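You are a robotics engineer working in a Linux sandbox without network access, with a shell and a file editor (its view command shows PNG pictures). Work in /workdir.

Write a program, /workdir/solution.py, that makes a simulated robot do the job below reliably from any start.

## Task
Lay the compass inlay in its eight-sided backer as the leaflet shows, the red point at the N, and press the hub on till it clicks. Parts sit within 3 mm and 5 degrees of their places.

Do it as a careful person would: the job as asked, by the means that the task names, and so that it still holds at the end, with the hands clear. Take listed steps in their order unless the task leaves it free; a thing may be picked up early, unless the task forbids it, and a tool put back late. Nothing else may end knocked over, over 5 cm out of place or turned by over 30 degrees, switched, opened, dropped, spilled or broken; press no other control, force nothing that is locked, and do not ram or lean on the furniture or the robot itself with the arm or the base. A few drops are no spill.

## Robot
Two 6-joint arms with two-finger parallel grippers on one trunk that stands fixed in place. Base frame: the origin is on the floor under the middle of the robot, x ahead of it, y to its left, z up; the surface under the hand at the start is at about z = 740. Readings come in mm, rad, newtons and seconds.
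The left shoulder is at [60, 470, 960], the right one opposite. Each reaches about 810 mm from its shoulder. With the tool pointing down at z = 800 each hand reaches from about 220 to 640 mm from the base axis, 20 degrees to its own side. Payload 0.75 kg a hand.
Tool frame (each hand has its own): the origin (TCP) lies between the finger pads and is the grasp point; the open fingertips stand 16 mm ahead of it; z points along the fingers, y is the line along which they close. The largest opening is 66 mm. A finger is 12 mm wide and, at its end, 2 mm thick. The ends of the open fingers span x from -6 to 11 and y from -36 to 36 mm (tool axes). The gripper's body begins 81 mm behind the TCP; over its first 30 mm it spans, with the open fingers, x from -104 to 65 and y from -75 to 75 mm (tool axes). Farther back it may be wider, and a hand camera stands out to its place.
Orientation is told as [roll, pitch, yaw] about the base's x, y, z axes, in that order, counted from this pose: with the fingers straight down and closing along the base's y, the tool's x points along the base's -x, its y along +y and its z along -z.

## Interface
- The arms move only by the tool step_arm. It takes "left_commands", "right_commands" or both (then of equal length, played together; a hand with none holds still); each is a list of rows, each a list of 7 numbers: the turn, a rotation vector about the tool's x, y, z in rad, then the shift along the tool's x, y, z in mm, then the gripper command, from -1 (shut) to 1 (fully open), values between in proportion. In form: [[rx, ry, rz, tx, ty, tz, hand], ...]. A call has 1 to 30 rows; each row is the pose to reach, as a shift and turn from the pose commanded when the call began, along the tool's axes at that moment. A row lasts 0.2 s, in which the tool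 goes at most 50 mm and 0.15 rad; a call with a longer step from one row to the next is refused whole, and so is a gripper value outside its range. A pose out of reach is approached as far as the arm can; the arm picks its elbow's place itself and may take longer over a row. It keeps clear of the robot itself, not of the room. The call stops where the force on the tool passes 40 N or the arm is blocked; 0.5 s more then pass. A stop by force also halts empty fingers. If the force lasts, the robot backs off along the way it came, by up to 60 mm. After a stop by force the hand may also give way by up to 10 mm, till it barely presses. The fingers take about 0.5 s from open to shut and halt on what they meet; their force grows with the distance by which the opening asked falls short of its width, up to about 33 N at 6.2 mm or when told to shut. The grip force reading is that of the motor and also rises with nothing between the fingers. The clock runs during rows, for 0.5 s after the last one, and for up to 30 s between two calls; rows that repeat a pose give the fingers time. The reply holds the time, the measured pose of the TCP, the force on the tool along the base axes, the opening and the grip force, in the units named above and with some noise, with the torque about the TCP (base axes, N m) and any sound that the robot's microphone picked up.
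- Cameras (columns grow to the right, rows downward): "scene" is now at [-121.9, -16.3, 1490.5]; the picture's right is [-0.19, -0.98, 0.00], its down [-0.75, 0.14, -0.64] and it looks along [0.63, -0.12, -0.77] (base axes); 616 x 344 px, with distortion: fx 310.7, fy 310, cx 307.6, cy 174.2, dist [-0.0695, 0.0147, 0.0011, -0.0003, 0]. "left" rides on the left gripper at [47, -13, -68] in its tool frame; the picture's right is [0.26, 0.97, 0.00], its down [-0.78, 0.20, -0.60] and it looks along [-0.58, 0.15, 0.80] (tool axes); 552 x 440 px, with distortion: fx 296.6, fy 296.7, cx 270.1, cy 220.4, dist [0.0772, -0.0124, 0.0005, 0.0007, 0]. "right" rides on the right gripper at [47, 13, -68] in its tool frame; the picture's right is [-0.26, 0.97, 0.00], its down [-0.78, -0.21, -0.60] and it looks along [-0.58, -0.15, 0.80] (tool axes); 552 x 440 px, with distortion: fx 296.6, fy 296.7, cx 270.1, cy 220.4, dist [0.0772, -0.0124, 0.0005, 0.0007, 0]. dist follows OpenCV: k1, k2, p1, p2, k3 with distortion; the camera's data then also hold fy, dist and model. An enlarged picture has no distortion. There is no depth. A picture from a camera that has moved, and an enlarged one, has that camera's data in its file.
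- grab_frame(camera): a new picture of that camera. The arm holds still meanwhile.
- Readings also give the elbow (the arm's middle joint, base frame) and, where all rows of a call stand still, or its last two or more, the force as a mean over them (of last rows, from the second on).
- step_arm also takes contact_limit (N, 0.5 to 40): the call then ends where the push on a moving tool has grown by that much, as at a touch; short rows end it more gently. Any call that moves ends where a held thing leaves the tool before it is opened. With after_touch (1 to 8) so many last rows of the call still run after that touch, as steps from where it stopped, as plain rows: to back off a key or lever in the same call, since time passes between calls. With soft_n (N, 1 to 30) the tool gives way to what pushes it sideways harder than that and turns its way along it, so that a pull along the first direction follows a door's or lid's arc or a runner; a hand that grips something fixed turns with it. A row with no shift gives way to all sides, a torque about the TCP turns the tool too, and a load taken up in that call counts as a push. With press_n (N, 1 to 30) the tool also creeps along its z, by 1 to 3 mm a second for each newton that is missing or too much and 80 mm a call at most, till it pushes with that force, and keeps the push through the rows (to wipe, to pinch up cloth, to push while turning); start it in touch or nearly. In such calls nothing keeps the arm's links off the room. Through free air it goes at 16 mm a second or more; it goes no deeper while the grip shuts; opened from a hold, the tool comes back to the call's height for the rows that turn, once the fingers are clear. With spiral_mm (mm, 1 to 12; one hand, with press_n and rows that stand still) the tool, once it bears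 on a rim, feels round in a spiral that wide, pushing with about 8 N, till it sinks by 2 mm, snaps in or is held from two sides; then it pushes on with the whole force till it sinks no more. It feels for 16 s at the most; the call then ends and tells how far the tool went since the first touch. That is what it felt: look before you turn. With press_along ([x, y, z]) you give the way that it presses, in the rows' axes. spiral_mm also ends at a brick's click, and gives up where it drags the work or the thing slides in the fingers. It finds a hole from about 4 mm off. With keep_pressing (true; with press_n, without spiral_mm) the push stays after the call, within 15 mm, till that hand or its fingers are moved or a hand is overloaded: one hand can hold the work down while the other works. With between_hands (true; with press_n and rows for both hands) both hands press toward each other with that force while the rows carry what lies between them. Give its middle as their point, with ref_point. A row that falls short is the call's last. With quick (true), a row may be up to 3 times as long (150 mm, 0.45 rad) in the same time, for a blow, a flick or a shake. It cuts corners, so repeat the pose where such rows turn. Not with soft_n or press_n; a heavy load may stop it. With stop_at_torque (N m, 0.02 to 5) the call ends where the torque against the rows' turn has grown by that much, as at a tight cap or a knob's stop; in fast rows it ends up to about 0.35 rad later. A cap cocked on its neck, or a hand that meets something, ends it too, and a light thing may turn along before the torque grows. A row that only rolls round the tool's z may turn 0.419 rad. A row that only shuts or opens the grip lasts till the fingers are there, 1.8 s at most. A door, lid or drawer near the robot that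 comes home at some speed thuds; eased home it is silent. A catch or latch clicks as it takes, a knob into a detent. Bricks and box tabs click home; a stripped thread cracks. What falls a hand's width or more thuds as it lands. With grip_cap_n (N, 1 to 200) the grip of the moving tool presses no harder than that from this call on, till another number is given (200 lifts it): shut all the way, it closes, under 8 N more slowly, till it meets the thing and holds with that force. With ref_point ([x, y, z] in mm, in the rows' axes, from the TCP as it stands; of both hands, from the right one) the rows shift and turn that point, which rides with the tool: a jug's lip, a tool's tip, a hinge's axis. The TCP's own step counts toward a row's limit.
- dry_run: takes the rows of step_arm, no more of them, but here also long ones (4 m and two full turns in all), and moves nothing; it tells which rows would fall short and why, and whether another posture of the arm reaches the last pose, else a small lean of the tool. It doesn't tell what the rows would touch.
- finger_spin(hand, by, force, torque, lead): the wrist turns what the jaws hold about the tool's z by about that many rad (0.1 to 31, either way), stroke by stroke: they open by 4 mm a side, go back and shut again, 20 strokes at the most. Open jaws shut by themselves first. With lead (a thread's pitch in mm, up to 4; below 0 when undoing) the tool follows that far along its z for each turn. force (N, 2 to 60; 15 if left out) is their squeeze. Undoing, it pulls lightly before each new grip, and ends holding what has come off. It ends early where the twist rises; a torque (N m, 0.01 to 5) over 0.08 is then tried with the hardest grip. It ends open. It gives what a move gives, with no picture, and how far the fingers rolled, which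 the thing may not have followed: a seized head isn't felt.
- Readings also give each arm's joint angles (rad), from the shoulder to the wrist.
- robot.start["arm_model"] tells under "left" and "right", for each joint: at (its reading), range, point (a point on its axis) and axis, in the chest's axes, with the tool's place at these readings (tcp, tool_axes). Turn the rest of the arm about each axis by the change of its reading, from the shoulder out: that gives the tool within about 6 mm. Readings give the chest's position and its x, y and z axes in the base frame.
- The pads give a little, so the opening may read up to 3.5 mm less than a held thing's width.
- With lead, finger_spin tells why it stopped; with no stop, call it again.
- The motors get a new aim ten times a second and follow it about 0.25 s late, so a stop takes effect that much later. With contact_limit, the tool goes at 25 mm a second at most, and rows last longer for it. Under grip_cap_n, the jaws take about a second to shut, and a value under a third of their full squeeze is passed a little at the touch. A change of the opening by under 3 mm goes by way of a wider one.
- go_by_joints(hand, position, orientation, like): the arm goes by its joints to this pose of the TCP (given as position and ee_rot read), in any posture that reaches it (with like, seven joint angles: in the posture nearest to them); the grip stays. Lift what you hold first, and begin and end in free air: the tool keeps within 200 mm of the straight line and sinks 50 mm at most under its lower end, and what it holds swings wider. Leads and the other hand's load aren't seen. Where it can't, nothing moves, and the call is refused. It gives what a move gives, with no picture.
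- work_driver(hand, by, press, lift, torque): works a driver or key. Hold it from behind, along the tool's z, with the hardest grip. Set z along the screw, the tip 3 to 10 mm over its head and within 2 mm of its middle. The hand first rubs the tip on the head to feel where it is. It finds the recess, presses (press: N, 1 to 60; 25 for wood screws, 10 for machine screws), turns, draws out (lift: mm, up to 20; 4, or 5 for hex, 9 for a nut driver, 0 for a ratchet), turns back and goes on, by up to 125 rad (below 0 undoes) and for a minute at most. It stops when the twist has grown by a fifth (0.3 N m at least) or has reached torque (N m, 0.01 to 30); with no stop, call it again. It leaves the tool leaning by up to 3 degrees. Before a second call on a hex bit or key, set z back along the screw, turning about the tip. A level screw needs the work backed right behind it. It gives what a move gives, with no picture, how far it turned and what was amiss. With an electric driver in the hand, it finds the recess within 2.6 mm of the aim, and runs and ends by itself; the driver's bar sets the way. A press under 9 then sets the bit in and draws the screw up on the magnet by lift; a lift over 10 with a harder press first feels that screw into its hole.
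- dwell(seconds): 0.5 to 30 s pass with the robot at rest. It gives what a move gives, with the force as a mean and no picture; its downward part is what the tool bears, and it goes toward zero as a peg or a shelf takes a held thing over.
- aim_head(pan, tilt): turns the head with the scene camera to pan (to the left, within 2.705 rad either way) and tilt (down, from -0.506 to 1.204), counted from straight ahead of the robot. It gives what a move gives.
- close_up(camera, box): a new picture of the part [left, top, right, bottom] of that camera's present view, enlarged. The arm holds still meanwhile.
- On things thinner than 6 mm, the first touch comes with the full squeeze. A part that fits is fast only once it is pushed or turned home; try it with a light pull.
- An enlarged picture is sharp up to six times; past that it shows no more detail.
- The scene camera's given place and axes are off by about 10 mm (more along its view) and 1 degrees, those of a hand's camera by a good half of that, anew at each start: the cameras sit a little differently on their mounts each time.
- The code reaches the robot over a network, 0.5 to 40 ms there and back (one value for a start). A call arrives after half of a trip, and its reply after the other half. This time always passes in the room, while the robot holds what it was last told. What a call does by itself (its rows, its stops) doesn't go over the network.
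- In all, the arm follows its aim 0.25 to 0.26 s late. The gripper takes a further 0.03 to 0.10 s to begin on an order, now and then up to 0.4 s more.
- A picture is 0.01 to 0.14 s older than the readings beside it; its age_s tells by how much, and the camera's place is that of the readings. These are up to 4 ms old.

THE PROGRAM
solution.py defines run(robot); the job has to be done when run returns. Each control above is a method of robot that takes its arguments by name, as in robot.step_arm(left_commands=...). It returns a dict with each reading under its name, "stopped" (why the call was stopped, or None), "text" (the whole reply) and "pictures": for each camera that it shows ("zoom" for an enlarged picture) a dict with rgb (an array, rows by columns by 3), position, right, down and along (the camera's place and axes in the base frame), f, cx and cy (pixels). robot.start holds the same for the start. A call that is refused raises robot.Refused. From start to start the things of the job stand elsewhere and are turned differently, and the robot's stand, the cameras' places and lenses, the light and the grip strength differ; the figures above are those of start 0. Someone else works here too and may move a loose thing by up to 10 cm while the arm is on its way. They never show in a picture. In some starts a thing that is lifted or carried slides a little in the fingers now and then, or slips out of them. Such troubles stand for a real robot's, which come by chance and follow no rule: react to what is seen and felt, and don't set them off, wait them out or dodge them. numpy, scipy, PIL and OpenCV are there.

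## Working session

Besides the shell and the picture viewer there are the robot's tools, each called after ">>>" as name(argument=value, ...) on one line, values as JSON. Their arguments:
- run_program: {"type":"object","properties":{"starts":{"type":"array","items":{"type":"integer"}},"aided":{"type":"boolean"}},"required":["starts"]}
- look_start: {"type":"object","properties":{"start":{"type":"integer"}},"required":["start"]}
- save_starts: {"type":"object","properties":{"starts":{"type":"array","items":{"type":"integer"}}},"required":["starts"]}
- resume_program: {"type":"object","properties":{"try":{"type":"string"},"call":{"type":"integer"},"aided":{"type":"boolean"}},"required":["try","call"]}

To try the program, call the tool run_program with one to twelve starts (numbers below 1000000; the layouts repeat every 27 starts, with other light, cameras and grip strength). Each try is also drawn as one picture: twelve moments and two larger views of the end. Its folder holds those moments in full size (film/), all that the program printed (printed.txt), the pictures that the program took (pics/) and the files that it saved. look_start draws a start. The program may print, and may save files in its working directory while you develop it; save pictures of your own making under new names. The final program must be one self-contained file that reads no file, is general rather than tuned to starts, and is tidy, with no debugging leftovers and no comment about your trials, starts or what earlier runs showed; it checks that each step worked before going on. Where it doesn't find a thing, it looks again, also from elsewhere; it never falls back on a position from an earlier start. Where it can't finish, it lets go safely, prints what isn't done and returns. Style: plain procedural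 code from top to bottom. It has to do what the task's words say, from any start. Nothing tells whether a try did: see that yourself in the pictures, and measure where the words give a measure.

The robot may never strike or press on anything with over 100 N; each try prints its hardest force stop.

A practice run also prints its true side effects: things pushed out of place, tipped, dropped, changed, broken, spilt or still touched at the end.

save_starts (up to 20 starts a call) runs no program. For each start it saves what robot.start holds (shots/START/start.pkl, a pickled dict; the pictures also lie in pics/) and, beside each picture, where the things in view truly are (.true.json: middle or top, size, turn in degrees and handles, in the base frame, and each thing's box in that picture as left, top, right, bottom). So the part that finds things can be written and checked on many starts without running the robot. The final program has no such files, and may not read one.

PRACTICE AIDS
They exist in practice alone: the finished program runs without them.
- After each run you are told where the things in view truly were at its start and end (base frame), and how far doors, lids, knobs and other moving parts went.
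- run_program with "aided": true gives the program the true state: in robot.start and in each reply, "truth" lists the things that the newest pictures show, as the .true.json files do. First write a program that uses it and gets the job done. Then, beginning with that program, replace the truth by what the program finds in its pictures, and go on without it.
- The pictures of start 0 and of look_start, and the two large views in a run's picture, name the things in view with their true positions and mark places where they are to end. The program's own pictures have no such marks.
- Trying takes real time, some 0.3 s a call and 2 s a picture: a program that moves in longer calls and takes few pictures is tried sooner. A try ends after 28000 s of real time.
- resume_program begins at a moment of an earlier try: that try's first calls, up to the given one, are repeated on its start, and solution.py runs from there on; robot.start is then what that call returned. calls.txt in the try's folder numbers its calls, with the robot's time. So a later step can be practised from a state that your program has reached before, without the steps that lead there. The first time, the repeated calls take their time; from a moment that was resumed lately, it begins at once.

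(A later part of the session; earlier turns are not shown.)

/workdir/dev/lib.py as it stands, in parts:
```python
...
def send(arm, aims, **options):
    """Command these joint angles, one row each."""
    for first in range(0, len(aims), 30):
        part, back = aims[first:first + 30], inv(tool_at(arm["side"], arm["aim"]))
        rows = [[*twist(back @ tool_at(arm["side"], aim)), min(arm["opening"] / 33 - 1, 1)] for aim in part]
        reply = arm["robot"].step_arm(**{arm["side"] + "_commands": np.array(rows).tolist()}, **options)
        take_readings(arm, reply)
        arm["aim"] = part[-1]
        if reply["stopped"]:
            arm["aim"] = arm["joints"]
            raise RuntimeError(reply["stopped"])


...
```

View /workdir/pics/a.png

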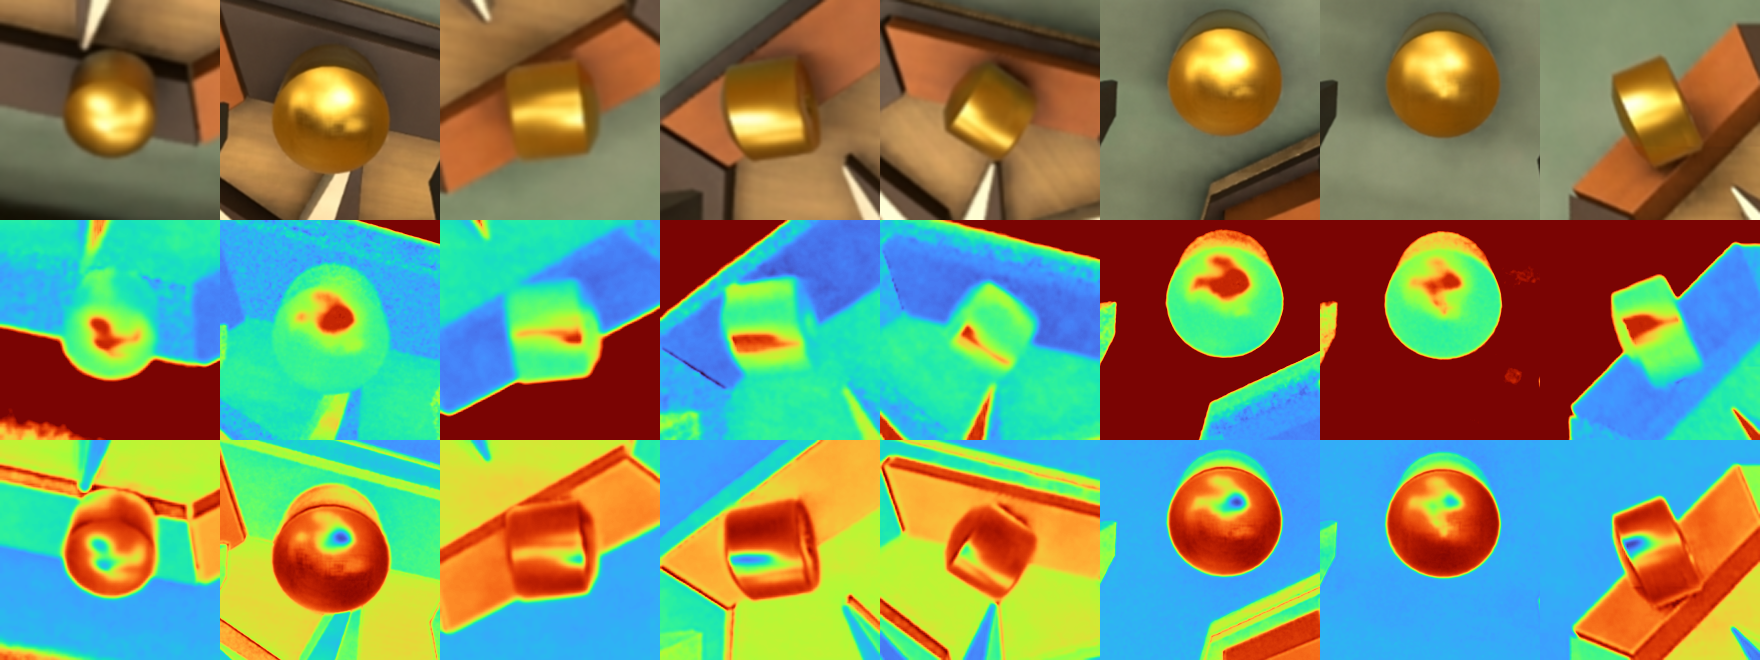

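```bash
cd /workdir && for r in 046_start71 046_start72 046_start81; do echo == $r; grep -E "DROP|TROUBLE|pick|put|survey|seek|GIVE| w " runs/$r/log.txt | grep -v look | sed -e 's/backer \[[^]]*\]//; s/array//; s/  */ /g; s/RuntimeError//' | cut -c1-110 | head -48; done
```

```text
== 046_start71
[12] survey 18 missing [] strays [] 25s
[38] pick l hub [305 117 0 -1] lean [-0. 0.] at [ 0. 0. 16.] open 59.0
[43] w 36.2 of 37.4
[44] DROP hub [309 132 92 179]
[60] survey 18 missing [] strays [('hub', 2, ([ 408, 177, 3, -173]), 9)] 120s
[60] pick l hub [408 169 23 4] lean [2.9 8.6] at [ 0. 2.7 16.5] open 55.0
[63] !! TROUBLE ("the hub piece isn't where it was")
[76] survey 18 missing [] strays [('hub', 2, ([ 403, 176, 9, -174]), 7)] 141s
[76] pick l hub [403 167 29 3] lean [2.2 7. ] at [ 0. 2.7 16.5] open 55.0
[79] !! TROUBLE ("the hub piece isn't where it was")
[92] survey 18 missing [] strays [('hub', 2, ([ 401, 174, 12, -171]), 10)] 162s
[92] pick l hub [402 166 33 7] lean [ -2.1 -10.3] at [ 0. 2.7 16.5] open 55.0
[97] !! TROUBLE ('the fingers missed the hub piece')
[111] survey 18 missing [] strays [('hub', 2, ([ 403, 164, 14, -172]), 14)] 186s
[111] pick l hub [406 158 34 13] lean [-4.1 13.1] at [ 0. 2.7 16.5] open 55.0
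[114] !! TROUBLE ("the hub piece isn't where it was")
[127] survey 18 missing [] strays [('hub', 3, ([415, 176, 0, 29]), 15)] 213s
[127] pick l hub [ 407 173 32 -171] lean [14.5 2.5] at [ 0. 0. 17.] open 59.0
[130] !! TROUBLE ("the hub piece isn't where it was")
[142] survey 18 missing [] strays [('hub', 3, ([422, 177, -7, 25]), 17)] 234s
[142] pick l hub [ 412 175 24 -180] lean [-23.9 -3.6] at [ 0. 0. 17.6] open 59.0
[145] !! TROUBLE ("the hub piece isn't where it was")
[157] survey 18 missing [] strays [('hub', 3, ([423, 176, -9, 26]), 17)] 253s
[157] pick l hub [413 176 23 164] lean [15.4 6. ] at [ 0. 0. 17.] open 50.0
[160] !! TROUBLE ("the hub piece isn't where it was")
[163] GIVE UP
== 046_start72
[12] survey 18 missing [] strays [] 32s
[37] pick l hub [338 120 0 1] lean [-0. 0.] at [ 0. 0. 16.] open 59.0
[42] w 36.0 of 37.4
[43] DROP hub [ 342 135 92 -179]
[59] survey 18 missing [] strays [('hub', 0, ([406, 124, 9, -1]), 27)] 124s
[59] pick l hub [406 124 9 -1] lean [-25. -9.3] at [ 0. 0. 16.] open 59.0
[65] w 36.5 of 37.4
[66] put [404. 140.] 0.0 0.0 0.0
[70] pick l hub [405 140 0 0] lean [-0. 0.] at [ 0. 0. 16.] open 59.0
[72] !! TROUBLE ("the hub piece isn't where it was")
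[85] survey 18 missing [] strays [] 164s
[85] pick l hub [409 143 0 -4] lean [ 0. -0.] at [ 0. 0. 16.] open 59.0
[91] w 36.2 of 37.4
[92] DROP hub [415 156 82 168]
[106] survey 18 missing [] strays [('hub', 0, ([378, 110, 2, -1]), 6)] 198s
[106] pick l hub [378 110 2 -1] lean [ 6.2 -0.1] at [ 0. 0. 16.] open 59.0
[109] !! TROUBLE ("the hub piece isn't where it was")
[122] survey 18 missing [] strays [('hub', 0, ([332, 33, 2, 0]), 7)] 223s
[122] pick l hub [332 33 2 0] lean [-1.6 6.8] at [ 0. 0. 16.] open 59.0
[128] w 36.4 of 37.4
[129] put [348. 56.] 0.0 0.0 0.0
[133] pick l hub [349 56 0 0] lean [ 0. -0.] at [ 0. 0. 16.] open 59.0
[139] w 36.5 of 37.4
[140] DROP hub [333 57 107 55]
[156] survey 18 missing [] strays [('hub', 0, ([358, -22, 5, 0]), 17)] 279s
[156] pick l hub [358 -22 5 0] lean [-1.6 17. ] at [ 0. 0. 16.] open 59.0
[159] !! TROUBLE ("the hub piece isn't where it was")
[172] survey 18 missing [] strays [('hub', 0, ([359, -24, 4, 8]), 19)] 297s
[172] pick l hub [359 -24 4 8] lean [ 13.6 -13.5] at [ 0. 0. 16.] open 59.0
[175] !! TROUBLE ("the hub piece isn't where it was")
[188] survey 18 missing [] strays [('hub', 0, ([362, -23, -1, 14]), 20)] 316s
[188] pick l hub [362 -23 -1 14] lean [ 6.7 -19.2] at [ 0. 0. 16.] open 59.0
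[195] w 41.0 of 37.4
[196] put [306. 0.] 22.5 0.0 0.0
[200] pick l hub [306 0 0 22] lean [-0. -0.] at [ 0. 0. 16.] open 59.0
[203] !! TROUBLE ("the hub piece isn't where it was")
[216] survey 18 missing [] strays [('hub', 1, ([ 304, -23, 0, -159]), 0)] 361s
[216] pick l hub [ 308 -33 19 -159] lean [0. 0.] at [ 0. -2.7 16.5] open 55.0
[219] !! TROUBLE ("the hub piece isn't where it was")
[232] survey 18 missing [] strays [('hub', 1, ([ 304, -23, 0, -158]), 0)] 381s
[232] pick r hub [ 308 -33 19 -158] lean [-0. -0.] at [ 0. -2.7 16.5] open 55.0
[235] !! TROUBLE ("the hub piece isn't where it was")
[248] survey 18 missing [] strays [('hub', 3, ([305, -19, 0, 1]), 12)] 401s
[248] pick r hub [299 -18 32 159] lean [-11.7 -2.2] at [ 0. 0. 17.] open 59.0
[251] !! TROUBLE ("the hub piece isn't where it was")
[263] survey 18 missing [] strays [('hub', 3, ([308, -17, -3, 0]), 11)] 419s
[263] pick r hub [ 301 -18 29 -164] lean [-11. 1.6] at [ 0. 0. 17.] open 59.0
[266] !! TROUBLE ("the hub piece isn't where it was")
== 046_start81
[12] survey 18 missing [] strays [] 26s
[38] pick l hub [339 199 0 0] lean [-0. 0.] at [ 0. 0. 16.] open 59.0
[43] w 36.3 of 37.4
[44] DROP hub [343 214 92 180]
[59] survey 18 missing [] strays [] 114s
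[59] pick l hub [349 179 0 0] lean [-0. 0.] at [ 0. 0. 16.] open 59.0
[65] w 36.8 of 37.4
[66] DROP hub [ 353 191 94 -179]
[80] survey 18 missing [] strays [('hub', 0, ([346, 254, 2, 3]), 6)] 143s
[80] pick l hub [346 254 2 3] lean [ 5.8 -0.8] at [ 0. 0. 16.] open 59.0
[86] w 36.4 of 37.4
[87] put [348. 224.] 0.0 0.0 0.0
[91] pick l hub [347 224 0 0] lean [-0. 0.] at [ 0. 0. 16.] open 59.0
[93] !! TROUBLE ("the hub piece isn't where it was")
[106] survey 18 missing [] strays [] 182s
[106] pick l hub [351 225 0 -2] lean [ 0. -0.] at [ 0. 0. 16.] open 59.0
[114] w 36.6 of 37.4
[115] DROP hub [ 417 293 102 -178]
[129] survey 17 missing ['hub'] strays [] 221s
[132] seek []
[132] pick l hub [344 256 19 76] lean [-5.5 -8.7] at [ 0. -2.7 16.5] open 55.0
[137] w 35.7 of 33.0
[138] put [311.8 201.7] 22.5 0.9 0.0
[140] !! TROUBLE ('stopped in row 30 (left hand): the held thing left the tool; the commanded pose is now the 
[154] survey 18 missing [] strays [('hub', 1, ([249, 168, 0, 178]), 0)] 266s
[154] pick l hub [249 157 19 178] lean [0. 0.] at [ 0. -2.7 16.5] open 55.0
[157] !! TROUBLE ("the hub piece isn't where it was")
[169] survey 18 missing [] strays [('hub', 1, ([247, 168, 0, 170]), 0)] 287s
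[169] pick l hub [245 158 19 170] lean [ 7. -0.] at [ 0. -3.3 16.5] open 55.0
[172] !! TROUBLE ("the hub piece isn't where it was")
[184] survey 18 missing [] strays [('hub', 1, ([247, 168, 0, 170]), 0)] 309s
[184] pick l hub [245 158 19 170] lean [-0. -0.] at [ 0. -2.7 16.5] open 55.0
[187] !! TROUBLE ("the hub piece isn't where it was")
[199] survey 18 missing [] strays [('hub', 1, ([247, 168, 0, 169]), 0)] 334s
[199] pick l hub [245 158 19 169] lean [-0. 0.] at [ 0. -2.7 16.5] open 55.0
[202] !! TROUBLE ("the hub piece isn't where it was")
[214] survey 18 missing [] strays [('hub', 1, ([248, 168, 0, 169]), 0)] 357s
[214] pick l hub [246 158 19 169] lean [7. 0.] at [ 0. -3.3 16.5] open 55.0
[220] w 36.8 of 33.0
[221] put [297.7 131.8] -112.5 0.9 0.0
[238] survey 18 missing [] strays [('hub', 1, ([255, 146, 1, 61]), 9)] 397s
[238] GIVE UP
```

```bash
cd /workdir; ls; ls src dev | head -100; wc -l src/*.py solution.py; cmp solution.py dev/solution_v051.py && echo same; ls runs | tail -20
```

```text
__pycache__
dev
pics
runs
shots
solution.py
src
src_v1
start0
dev:
__pycache__
a.txt
an11.py
an7.py
b.txt
base.py
cal1.py
cal2.pkl
cal2.py
cal3.pkl
cal3.py
cal4.py
cal5.py
chg.py
dbg.py
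ends.py
ends_051.png
final.sh
kin0.py
lay.py
lib.py
lib_old.py
main0.py
main1.py
main2.py
main_drops.py
main_flip.py
main_hub.py
main_none.py
main_push.py
main_push2.py
main_res.py
main_skew.py
main_stand.py
main_stand2.py
main_tumble.py
main_tumble2.py
main_tumble3.py
main_views.py
main_x.py
mk.sh
mont.py
skew.py
solution_v051.py
src_v051
stat.py
sub.py
sum.sh
t1.py
t_cal.py
t_cal2.py
t_cal3.py
t_false.py
t_false2.py
t_false3.py
t_far.py
t_far2.py
t_fb.py
t_fb2.py
t_first.py
t_gold.py
t_h2.py
t_h3.py
t_h5.py
t_hand.py
t_held.py
t_hub.py
t_hub2.py
t_hub3.py
t_hub4.py
t_look.py
t_look2.py
t_look3.py
t_mc.py
t_model.py
t_mount.py
t_picks.py
t_push.py
t_rev0.py
t_rev1.py
t_rev2.py
t_sag.py
t_seated.py
t_seek.py
t_seek2.py
t_shade.py
t_skew.py
t_stand.py
t_stray.py
t_survey.py
t_top.py
t_top2.py
t_top3.py
t_top4.py
tail.py
vis0.py

src:
a_geometry.py
   247 src/a_geometry.py
   205 src/b_vision.py
   208 src/c_arm.py
   243 src/d_survey.py
   143 src/e_hand.py
   183 src/f_world.py
   308 src/g_handling.py
   295 src/h_job.py
  1773 solution.py
  3605 total
same
051_start26
052_start27000
052_start27001
052_start27002
052_start27003
052_start27004
052_start27005
052_start27006
052_start27007
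052_start27008
052_start27009
052_start27010
052_start27011
053_start27010
054_start27010
055_start27003
055_start27006
055_start27008
055_start27010
056_start27010
```

```bash
cd /workdir; cat src/a_geometry.py src/b_vision.py
```

```text
"""Lay the compass inlay in its backer and press the hub on.

Lengths are in mm and angles in rad. A pose is a 4 x 4 matrix. The map frame is the base
frame as the head camera sees it; each arm learns where it truly is in that frame from the
pictures of its hand camera.
"""
import contextlib
import functools
import itertools

import cv2
import numpy as np
from numpy.linalg import inv, norm
from scipy.spatial.transform import Rotation

# ---------------------------------------------------------------- the kit
TABLE = 740.0
FLOOR, PLATE = 12.0, 17.0           # the pockets' floor and the plate's top, over the table
HEIGHT = 21.6                       # of the points and the border pieces
CHANNEL, RIM = (117.5, 150.5), 158.0
HUB_RADIUS, HUB_SIDE, HUB_TOP = 18.7, 28.0, 33.0
# Half outlines as (along, across): of pockets from the backer's middle, of pieces from their own.
POCKETS = ([(23.0, 6.9), (47.0, 16.95), (113.5, 1.9)], [(22.85, 6.05), (41.95, 13.45), (90.5, 1.9)])
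LONG = [(-45.75, 5.85), (-20.3, 16.5), (45.75, 1.5)]
SHORT = [(-34.1, 5.0), (-13.9, 13.0), (34.1, 1.6)]
BORDER = [(-15.9, 48.35), (15.9, 61.4)]
# Each piece's x points away from the backer's middle: half outline, colours left and right.
PIECES = {"north": (LONG, "white", "red"), "long": (LONG, "white", "dark"), "short": (SHORT, "white", "dark"),
          "brown": (BORDER, "dark", "dark"), "orange": (BORDER, "orange", "orange")}
# The leaflet's order: kind, eighths of a turn from the N, distance from the middle.
PLACES = ([("north", 0, 67.25)] + [("long", k, 67.25) for k in (2, 4, 6)] + [("short", k, 56.0) for k in (1, 3, 5, 7)]
          + [("brown", k, 134.0) for k in (0, 2, 4, 6)] + [("orange", k, 134.0) for k in (1, 3, 5, 7)] + [("hub", 0, 0.0)])
BORDERS = ("brown", "orange")
GREEN = np.float32([115, 135, 115])  # the table
# Each colour as it looks on a face that is turned up, and on one that is turned to the side.
COLOURS = {"floor": ((220, 180, 125), (110, 85, 50)), "red floor": ((195, 70, 60), (195, 70, 60)),
           "plate": ((190, 145, 80), (75, 50, 20)), "pin": ((130, 85, 15), (130, 85, 15)),
           "white": ((238, 218, 185), (140, 125, 98)), "dark": ((80, 60, 52), (35, 24, 18)),
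           "red": ((200, 62, 42), (105, 28, 18)), "orange": ((185, 100, 45), (100, 50, 20)),
           "brass": ((205, 150, 45), (80, 65, 20)), "finger": ((28, 28, 24), (28, 28, 24))}

# ---------------------------------------------------------------- the robot
SIDES = {"left": 1, "right": -1}
SHOULDER = np.array([60.0, 470.0, 960.0])
UPPER_ARM, FOREARM, HAND = np.array([59.55, 0.0, 300.0]), 300.0, 199.7
JOINT_RANGE = np.array([(-3.0, 3.0), (-1.75, 1.18), (0.5, 3.0), (-2.9, 2.9), (0.3, 2.14), (-2.95, 2.95)])
FINGERTIP = np.array([4.6, 0.0, 16.4])   # midway between the fingers' ends, in the tool frame
DOWN = np.diag([-1.0, 1.0, -1.0, 1.0])   # the tool pointing straight down
# How far each link may sit off its drawing; the first one also takes up the map's offset.
LINK_ERRORS = np.array([(0.015, 0.015, 0.025, 15, 15, 5)] + [(0.015, 0.015, 0.015, 3, 3, 3)] * 3
                       + [(0.035, 0.035, 0.035, 7, 7, 4)] + [(0.015, 0.015, 0.015, 3, 3, 3)] + [(0.02, 0.02, 0.04, 2, 2, 2)])
PARKED = np.array([270.0, 600.0, 1050.0])
STAND, STAND_TOP = 180.0, 84.0           # the robot keeps off its stand: so far ahead, and so high over the table
CLEAR = 52.0                             # a hand and its load travel this high over the table
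TALL = 220.0                             # other things on the table are taken to be so high
FIRM, GENTLE = 200, 8                    # caps on the grip, in N
FITS, SURE = 0.65, 0.76                  # the share of a thing's edges that must show to find it, and to touch it
RANDOM = np.random.default_rng(0)


# ---------------------------------------------------------------- poses
def pose(turn=(0, 0, 0), shift=(0, 0, 0)):
    """The pose with this rotation vector and this origin."""
    result = np.eye(4)
    result[:3, :3], result[:3, 3] = cv2.Rodrigues(np.array(turn, float))[0], shift
    return result


def shifted(x, y, z):
    return np.array([[1, 0, 0, x], [0, 1, 0, y], [0, 0, 1, z], [0, 0, 0, 1]], float)


def level(x, y, z, yaw):
    return pose((0, 0, yaw), (x, y, z))


def twist(matrix):
    """A pose as six numbers: rotation vector and origin."""
    return np.r_[Rotation.from_matrix(matrix[:3, :3]).as_rotvec(), matrix[:3, 3]]


def untwist(numbers):
    return pose(numbers[:3], numbers[3:])


def carry(matrix, points):
    return np.asarray(points, float) @ matrix[:3, :3].T + matrix[:3, 3]


def yaw_of(matrix):
    return np.arctan2(matrix[1, 0] - matrix[0, 1], matrix[0, 0] + matrix[1, 1])


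def tilt_of(matrix):
    return np.arccos(np.clip(matrix[2, 2], -1, 1))


def wrap(angle):
    return (angle + np.pi) % (2 * np.pi) - np.pi


def unit(vector):
    return vector / (norm(vector, axis=-1, keepdims=True) + 1e-9)


# ---------------------------------------------------------------- shapes
def raised(outline, z):
    return np.c_[outline, np.full(len(outline), z)]


def mirrored(half):
    """The whole outline, anticlockwise."""
    return np.array([(x, -y) for x, y in half] + half[::-1])


def polygon(apothem, corners=8):
    angles = (np.arange(corners) + 0.5) * 2 * np.pi / corners
    return np.c_[np.cos(angles), np.sin(angles)] * apothem / np.cos(np.pi / corners)


def band(low, high, colour):
    """The faces between two rings of corners."""
    return [([np.array([low[i - 1], low[i], high[i], high[i - 1]])], colour) for i in range(len(low))]


def walls(outline, bottom, top, colour):
    return band(raised(outline, bottom), raised(outline, top), colour)


def backer_faces():
    """In the order in which they cover each other."""
    star = np.vstack([carry(level(0, 0, 0, k * np.pi / 4), raised(mirrored(POCKETS[k % 2]), 0))[:, :2] for k in range(8)])
    plate, inner, outer, pin = polygon(CHANNEL[0]), polygon(CHANNEL[1])[::-1], polygon(RIM), polygon(5, 16)
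    return (walls(outer, 0, FLOOR, "floor")
            + [([raised(outer, FLOOR)], "floor"), ([raised(star[:6], FLOOR)], "red floor")]
            + walls(star[::-1], FLOOR, PLATE, "plate") + walls(plate, FLOOR, PLATE, "plate")
            + walls(inner, FLOOR, PLATE, "dark") + walls(outer, FLOOR, PLATE, "dark")
            + [([raised(plate, PLATE), raised(star[::-1], PLATE)], "plate"),
               ([raised(outer, PLATE), raised(inner, PLATE)], "dark")]
            + walls(pin, FLOOR, 20, "pin") + [([raised(pin, 20)], "pin")])


def piece_faces(kind, bottom):
    if kind == "hub":
        ring = polygon(HUB_RADIUS, 20)
        return (walls(ring, bottom, HUB_SIDE, "brass") + [([raised(ring[::-1], bottom)], "brass")]
                + band(raised(ring, HUB_SIDE), raised(ring / 20, HUB_TOP), "brass") + [([raised(ring / 20, HUB_TOP)], "brass")])
    half, left, right = PIECES[kind]
    outlines = [(mirrored(half), left)]
    if left != right:
        side = np.array([(half[0][0], 0), (half[-1][0], 0)] + half[::-1])
        outlines = [(side, left), (side[::-1] * (1, -1), right)]
    faces = []
    for outline, colour in outlines:
        faces += [face for face in walls(outline, bottom, HEIGHT, colour) if face[0][0][:, 1].any()]
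        faces += [([raised(outline, HEIGHT)], colour), ([raised(outline[::-1], bottom)], colour)]
    return faces


def finger_rings(width, *lengths):
    """For each finger, its four corners at each of these distances behind its end."""
    end = np.array([(-0.5, -0.1, 16.4), (9.8, -0.1, 16.4), (9.5, 1.6, 16.4), (-0.5, 1.6, 16.4)])
    slope = np.array([(-11.4, 3.1, -31.4), (9.4, 3.1, -31.4), (5.9, 14.4, -31.4), (-11.4, 14.4, -31.4)]) / 31.4
    rings = np.array([end + slope * length for length in lengths]) + (0, width / 2, 0)
    return rings, rings[:, ::-1] * (1, -1, 1)


@functools.lru_cache(maxsize=64)
def shape(kind, detail=0):
    """Faces and edges of a thing. detail: how deep a piece is sunk, or how far the fingers are open."""
    if kind == "fingers":
        faces = [face for rings in finger_rings(detail, 60, 0) for face in band(*rings, "finger")]
    else:
        faces = backer_faces() if kind == "backer" else piece_faces(kind, detail)
    loops = [(index, loop) for index, (face, _) in enumerate(faces) for loop in face]
    return {"faces": faces, "colours": np.array([COLOURS[colour] for _, colour in faces], np.float32),
            "normals": unit(np.array([np.cross(face[0], np.roll(face[0], -1, 0)).sum(0) for face, _ in faces])),
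            "anchors": np.array([face[0][0] for face, _ in faces]),
            "starts": np.vstack([loop for _, loop in loops]), "ends": np.vstack([np.roll(loop, -1, 0) for _, loop in loops]),
            "owners": np.concatenate([[index] * len(loop) for index, loop in loops])}


@functools.lru_cache(maxsize=None)
def edge_points(kind):
    """Points close together along all edges of a piece."""
    form = shape(kind)
    return np.vstack([np.linspace(start, end, 2 + int(norm(end - start) / 3)) for start, end in zip(form["starts"], form["ends"])])


@functools.lru_cache(maxsize=None)
def stances(kind):
    """The poses in which a piece can lie on a floor, upright first: along x, and otherwise so that it tips towards +y."""
    if kind in BORDERS:
        axes = [((1, 0, 0), (0, 0, 1)), ((0, 0, -1), (1, 0, 0)), ((0, 0, -1), (-1, 0, 0)), ((1, 0, 0), (0, 0, -1))]
    else:
        flank = (0, 1) if kind == "hub" else (0.23, 0.97)
        axes = [((0, 1, 0), (0, 0, 1)), ((0, 0, -1), (-flank[0], flank[1], 0)), ((0, 0, -1), (-flank[0], -flank[1], 0)), ((0, -1, 0), (0, 0, -1))]
    middle, result = ({"north": -8, "long": -8, "short": -3}.get(kind, 0), 0, HEIGHT / 2), []
    for across, up in unit(np.array(axes, float)):
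        turn = pose(Rotation.from_matrix([np.cross(across, up), across, up]).as_rotvec())
        result.append(shifted(*-carry(turn, middle)[:2], -carry(turn, edge_points(kind))[:, 2].min()) @ turn)
    return result


def stance_of(piece):
    """The number of the stance that is nearest to how the piece lies."""
    return int(np.argmax([stance[2, :3] @ piece["pose"][2, :3] for stance in stances(piece["kind"])]))


def base_of(piece):
    """The frame, level if the piece lies flat, in which it has its stance."""
    return piece["pose"] @ inv(stances(piece["kind"])[stance_of(piece)])


def flattened(piece):
    """The piece's pose, laid flat on the table."""
    base = base_of(piece)
    return level(*base[:2, 3], TABLE, yaw_of(base)) @ inv(base) @ piece["pose"]


def lies_flat(thing):
    return thing["kind"] == "backer" or abs(flattened(thing) - thing["pose"]).max() < 0.01


def new_thing(kind, where, detail=0):
    """A thing of the kit, or the fingers.

    place: its index in PLACES once it is seated. doubt: by how much its pose may be off.
    hidden: from the head camera. misses: how often in a row a hand has failed to get hold of it.
    unsure: a border piece that may have rolled over, which shows from close by alone.
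    """
    return {"kind": kind, "pose": where, "detail": detail, "place": None, "doubt": 1.0, "hidden": False, "misses": 0, "unsure": kind in BORDERS}


def shape_of(thing):
    return shape(thing["kind"], thing["detail"])


def corners_of(thing):
    return carry(thing["pose"], shape_of(thing)["starts"])


def move_things(things, motion):
    for thing in things:
        thing["pose"] = motion @ thing["pose"]


# ---------------------------------------------------------------- seeing
def new_view(picture):
    """A picture without distortion, with its lens and its camera's pose."""
    image, blind = picture["rgb"].astype(np.float32), np.zeros(picture["rgb"].shape[:2], np.uint8)
    lens = np.array([[picture["f"], 0, picture["cx"]], [0, picture.get("fy", picture["f"]), picture["cy"]], [0, 0, 1]])
    if np.any(picture.get("dist", 0)):
        maps = cv2.initUndistortRectifyMap(lens, np.array(picture["dist"], float), None, lens, image.shape[1::-1], cv2.CV_32FC1)
        image = cv2.remap(image, *maps, cv2.INTER_CUBIC, borderMode=cv2.BORDER_REPLICATE)
        blind = cv2.dilate(cv2.remap(blind, *maps, cv2.INTER_NEAREST, borderValue=1), np.ones((5, 5)))
    camera = pose(Rotation.from_matrix(np.c_[picture["right"], picture["down"], picture["along"]]).as_rotvec(), picture["position"])
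    return {"image": cv2.GaussianBlur(image, (0, 0), 0.6), "lens": lens, "blind": blind > 0, "camera": camera, "given": camera}


def pixels(lens, points):
    """Where points, given in the camera's frame, show in its picture."""
    return points[..., :2] / np.maximum(points[..., 2:], 1e-3) * lens.diagonal()[:2] + lens[:2, 2]


def project(view, points):
    return pixels(view["lens"], carry(inv(view["camera"]), points))


def in_view(view, thing):
    seen = carry(inv(view["camera"]), corners_of(thing))
    at = pixels(view["lens"], seen[seen[:, 2] > 3])
    return len(at) > 0 and (at.max(0) > 0).all() and (at.min(0) < view["blind"].shape[::-1]).all()


def look_up(image, where, method=cv2.INTER_LINEAR):
    return cv2.remap(image, where.astype(np.float32), None, method, borderMode=cv2.BORDER_REPLICATE)


def fill(image, loops, value):
    cv2.fillPoly(image, [np.round(np.clip(loop, -1e5, 1e5) * 16).astype(np.int32) for loop in loops], value, shift=4)


def far_to_near(things, eye):
    """The order in which things cover each other."""
    middles = np.array([corners_of(thing).mean(0) for thing in things]).reshape(-1, 3)
    depths = norm(middles - eye, axis=1) - 2 * middles[:, 2]
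    if things and things[0]["kind"] == "backer":
        outward = (middles - middles[0])[:, :2]
        depths[0] = 1e4
        depths[(norm(outward, axis=1) > RIM) & ((outward * (eye - middles)[:, :2]).sum(1) < 0)] += 1e5
    return np.argsort(-depths)


def colours_of(thing, eye):
    """Each face's colour. Of a "plain" thing only the outline counts. Seen from near above, the hub's side mirrors the table."""
    form, mirrors = shape_of(thing), thing["kind"] == "hub"
    upward, sides = np.clip(np.round(2 * form["normals"] @ thing["pose"][2, :3]) / 2, 0, 1)[:, None], form["colours"][:, 1]
    if thing.get("plain", mirrors and thing["pose"][2, 2] < 0.97):
        upward = 0.8
    elif mirrors and norm(eye - thing["pose"][:3, 3]) < 250:
        sides = GREEN
    return np.float32(upward * form["colours"][:, 0] + (1 - upward) * sides)


def paint(view, things):
    """What the view should show: a face's number for each pixel, the faces' colours, each thing's first number."""
    labels, back = np.zeros(view["blind"].shape, np.int32), inv(view["camera"])
    firsts = np.cumsum([1] + [len(shape_of(thing)["faces"]) for thing in things])
    for index in far_to_near(things, view["camera"][:3, 3]):
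        form, seen = shape_of(things[index]), back @ things[index]["pose"]
        if in_view(view, things[index]):
            for face in np.flatnonzero(((inv(seen)[:3, 3] - form["anchors"]) * form["normals"]).sum(1) > 0):
                loops = [np.maximum(carry(seen, loop), (-1e5, -1e5, 3)) for loop in form["faces"][face][0]]
                fill(labels, [pixels(view["lens"], loop) for loop in loops], int(firsts[index] + face))
    return labels, np.vstack([GREEN] + [colours_of(thing, view["camera"][:3, 3]) for thing in things]), firsts


def edge_samples(view, things, chosen, gap=4.0):
    """Points on the visible edges of the chosen things, above their "lowest", with each edge's normal and step in colour."""
    labels, colours, firsts = paint(view, things)
    size, parts = np.array(labels.shape[::-1]), []
    for index, thing in enumerate(things):
        if not any(thing is other for other in chosen):
            continue
        form, seen = shape_of(thing), inv(view["camera"]) @ thing["pose"]
        starts, ends = carry(seen, form["starts"]), carry(seen, form["ends"])
        ahead = np.minimum(starts[:, 2], ends[:, 2]) > 3
        spans = pixels(view["lens"], ends) - pixels(view["lens"], starts)
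        counts = (np.minimum(norm(spans, axis=1), 900) / gap + np.arange(len(spans)) * 0.618 % 1).astype(int) * ahead
        edge = np.repeat(np.arange(len(spans)), counts)
        share = (np.arange(len(edge)) - (np.cumsum(counts) - counts)[edge] + 0.5) / counts[edge]
        local = form["starts"][edge] + share[:, None] * (form["ends"] - form["starts"])[edge]
        parts.append((np.full(len(edge), index), firsts[index] + form["owners"][edge], local,
                      carry(thing["pose"], local), unit(spans[edge, ::-1] * (-1, 1))))
    owner, face, local, point, normal = map(np.concatenate, zip(*parts))
    at = project(view, point)
    probes = np.clip(np.round(at + np.reshape([-3, -1.6, 0, 1.6, 3], (5, 1, 1)) * normal), 0, size - 1).astype(int)
    found = labels[probes[..., 1], probes[..., 0]]
    deep, inside, _, outside, beyond = colours[found]
    keep = (((at > 6) & (at < size - 7)).all(1) & (found[1] == face) & (deep == inside).all(1) & (outside == beyond).all(1)
            & (norm(outside - inside, axis=1) > 25) & ~view["blind"][probes[2, :, 1], probes[2, :, 0]])
    keep &= local[:, 2] > np.array([thing.get("lowest", -1) for thing in things])[owner]
    shaded = np.where(found[3, :, None] == 0, 0.2, 1) * outside     # beside a thing the table may lie in deep shade
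    samples = {"owner": owner, "local": local, "point": point, "at": at, "normal": normal, "step": outside - inside,
               "shaded step": unit(shaded - inside) * norm(outside - inside, axis=1, keepdims=True)}
    return {name: values[keep] for name, values in samples.items()}, colours[labels]


def find_edges(view, samples, reach):
    """How far from each sample, along its normal, the picture has such a step in colour, and whether it has one."""
    steps = np.arange(-reach - 1, reach + 1.01, 0.5)
    profile = look_up(view["image"], samples["at"][:, None] + steps[:, None] * samples["normal"][:, None], cv2.INTER_CUBIC)
    slope, steps = np.einsum("nsc,nc->ns", profile[:, 2:] - profile[:, :-2], unit(samples["step"])), steps[1:-1]
    best, rows = np.argmax((slope * np.exp(-0.5 * (steps / reach) ** 2))[:, 1:-1], 1) + 1, np.arange(len(slope))
    for _ in range(2):
        climb = (slope[rows, best + 1] > slope[rows, best]) * 1 - (slope[rows, best - 1] > slope[rows, best])
        best = np.clip(best + climb, 1, len(steps) - 2)
    before, peak, after = slope[rows, best - 1], slope[rows, best], slope[rows, best + 1]
    real = (peak >= before) & (peak >= after) & (peak > np.maximum(3, 0.06 * norm(samples["step"], axis=1)))
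    return steps[best] + real * 0.25 * (before - after) / np.minimum(before - 2 * peak + after, -1e-6), real


def agreement(view, things, chosen, tolerance=2.0):
    """The share of the chosen things' edge samples that the picture bears out, and their number."""
    samples, _ = edge_samples(view, things, chosen, 3)
    if len(samples["at"]) == 0:
        return 0.0, 0
    edges = [find_edges(view, dict(samples, step=samples[name]), tolerance + 1) for name in ("step", "shaded step")]
    return np.any([real & (abs(offsets) < tolerance) for offsets, real in edges], axis=0).mean(), len(samples["at"])


def new_group(members, frame, spread):
    """Things that move as one, about a frame, by about so much in each of the six ways (or with this covariance)."""
    spread = np.asarray(spread, float)
    return {"members": members, "frame": frame.copy(), "moved": np.zeros(6),
            "covariance": np.diag(spread ** 2 + 1e-12) if spread.ndim == 1 else spread}


def motion_of(group, moved):
    return group["frame"] @ untwist(moved) @ inv(group["frame"])


def search(view, things, group, tries=1500):
    """Move a group to where its edges suit the picture best, by a random search from coarse to fine."""
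    samples, expected = edge_samples(view, things, group["members"])
    if len(samples["at"]) < 8:
        return
    picked = RANDOM.permutation(len(samples["at"]))[:200]
    at, normal = samples["at"][picked], samples["normal"][picked]
    points, seen = carry(inv(group["frame"]), samples["point"][picked]), inv(view["camera"]) @ group["frame"]
    root = np.linalg.cholesky(group["covariance"])
    guesses = RANDOM.normal(size=(2 * tries, 6)) * RANDOM.uniform(0.2, 1.5, (2 * tries, 1))
    for width, scatter in ((12, 0.25), (9, 0.18), (7, 0.12), (5, 0.08), (4, 0.05), (3, 0.03), (2.5, 0.0)):
        image, model = (cv2.GaussianBlur(source, (0, 0), width / 2.5) for source in (view["image"], expected))
        step = (look_up(model, at[None] + width * normal) - look_up(model, at[None] - width * normal))[0]
        moves = guesses @ root.T
        turns = seen[:3, :3] @ Rotation.from_rotvec(moves[:, :3]).as_matrix()
        where = pixels(view["lens"], points @ turns.transpose(0, 2, 1) + carry(seen, moves[:, 3:])[:, None])
        found = look_up(image, where + width * normal) - look_up(image, where - width * normal)
        match = 2 * (found * step).sum(2) / ((found ** 2).sum(2) + (step ** 2).sum(1) + 400)
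        hidden = look_up(view["blind"].astype(np.uint8), where, cv2.INTER_NEAREST) > 0
        score = np.where(hidden, 0.1, match).mean(1) - 0.002 * (guesses ** 2).sum(1)
        best = guesses[np.argsort(-score)[:40]]
        parents = best[(RANDOM.random(tries) ** 2 * len(best)).astype(int)]
        blend = (best[RANDOM.integers(len(best), size=tries)] - parents) * RANDOM.normal(0, 0.3, (tries, 1))
        guesses = np.vstack([best, parents + blend + RANDOM.normal(size=(tries, 6)) * RANDOM.uniform(0, scatter, (tries, 1))])
    group["moved"] = root @ best[0]
    move_things(group["members"], motion_of(group, group["moved"]))


def refine(view, things, groups, reaches=(6, 4, 3, 2)):
    """Move groups, each inside those before it, till their edges lie on the picture's. Gives the fit's covariance."""
    prior = np.zeros((6 * len(groups),) * 2)
    for k, group in enumerate(groups):
        prior[6 * k:6 * k + 6, 6 * k:6 * k + 6] = inv(group["covariance"])
    belongs = np.array([[any(thing is member for member in group["members"]) for thing in things] for group in groups])
    chosen, weights = [thing for thing, used in zip(things, belongs.any(0)) if used], prior

    def motions(index):
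        return itertools.accumulate([np.eye(4)] + [motion_of(group, group["moved"]) if belongs[k, index] else np.eye(4)
                                                   for k, group in enumerate(groups)], np.matmul)

    bases = [inv(list(motions(index))[-1]) @ thing["pose"] for index, thing in enumerate(things)]
    for reach in reaches:
        samples, _ = edge_samples(view, things, chosen)
        if len(samples["at"]) < 8:
            break
        offsets, real = find_edges(view, samples, reach)
        owner, normal = samples["owner"], samples["normal"]
        goal = (samples["at"] * normal).sum(1) + offsets
        for softness in (0.6, 0.35, 0.25, 0.25):
            poses = np.array([thing["pose"] for thing in things])[owner]
            points = np.einsum("nij,nj->ni", poses[:, :3, :3], samples["local"]) + poses[:, :3, 3]
            seen = carry(inv(view["camera"]), points)
            miss = (pixels(view["lens"], seen) * normal).sum(1) - goal
            across = normal * view["lens"].diagonal()[:2] / seen[:, 2:]
            slope = np.c_[across, -(across * seen[:, :2]).sum(1) / seen[:, 2]] @ view["camera"][:3, :3].T
            jacobian = np.hstack([np.c_[np.cross(points - group["frame"][:3, 3] - group["frame"][:3, :3] @ group["moved"][3:], slope)
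                                        @ group["frame"][:3, :3], slope @ group["frame"][:3, :3]] * belongs[k, owner][:, None]
                                  for k, group in enumerate(groups)])
            trust = real / (1 + (miss / (softness * reach + 0.3)) ** 2) ** 2
            weights = jacobian.T @ (jacobian * trust[:, None]) + prior
            moved = np.concatenate([group["moved"] for group in groups])
            moved -= np.linalg.solve(weights, jacobian.T @ (trust * miss) + prior @ moved)
            for group, numbers in zip(groups, moved.reshape(-1, 6)):
                group["moved"] = numbers
            for index in np.flatnonzero(belongs.any(0)):
                things[index]["pose"] = list(motions(index))[-1] @ bases[index]
    return inv(weights)
```

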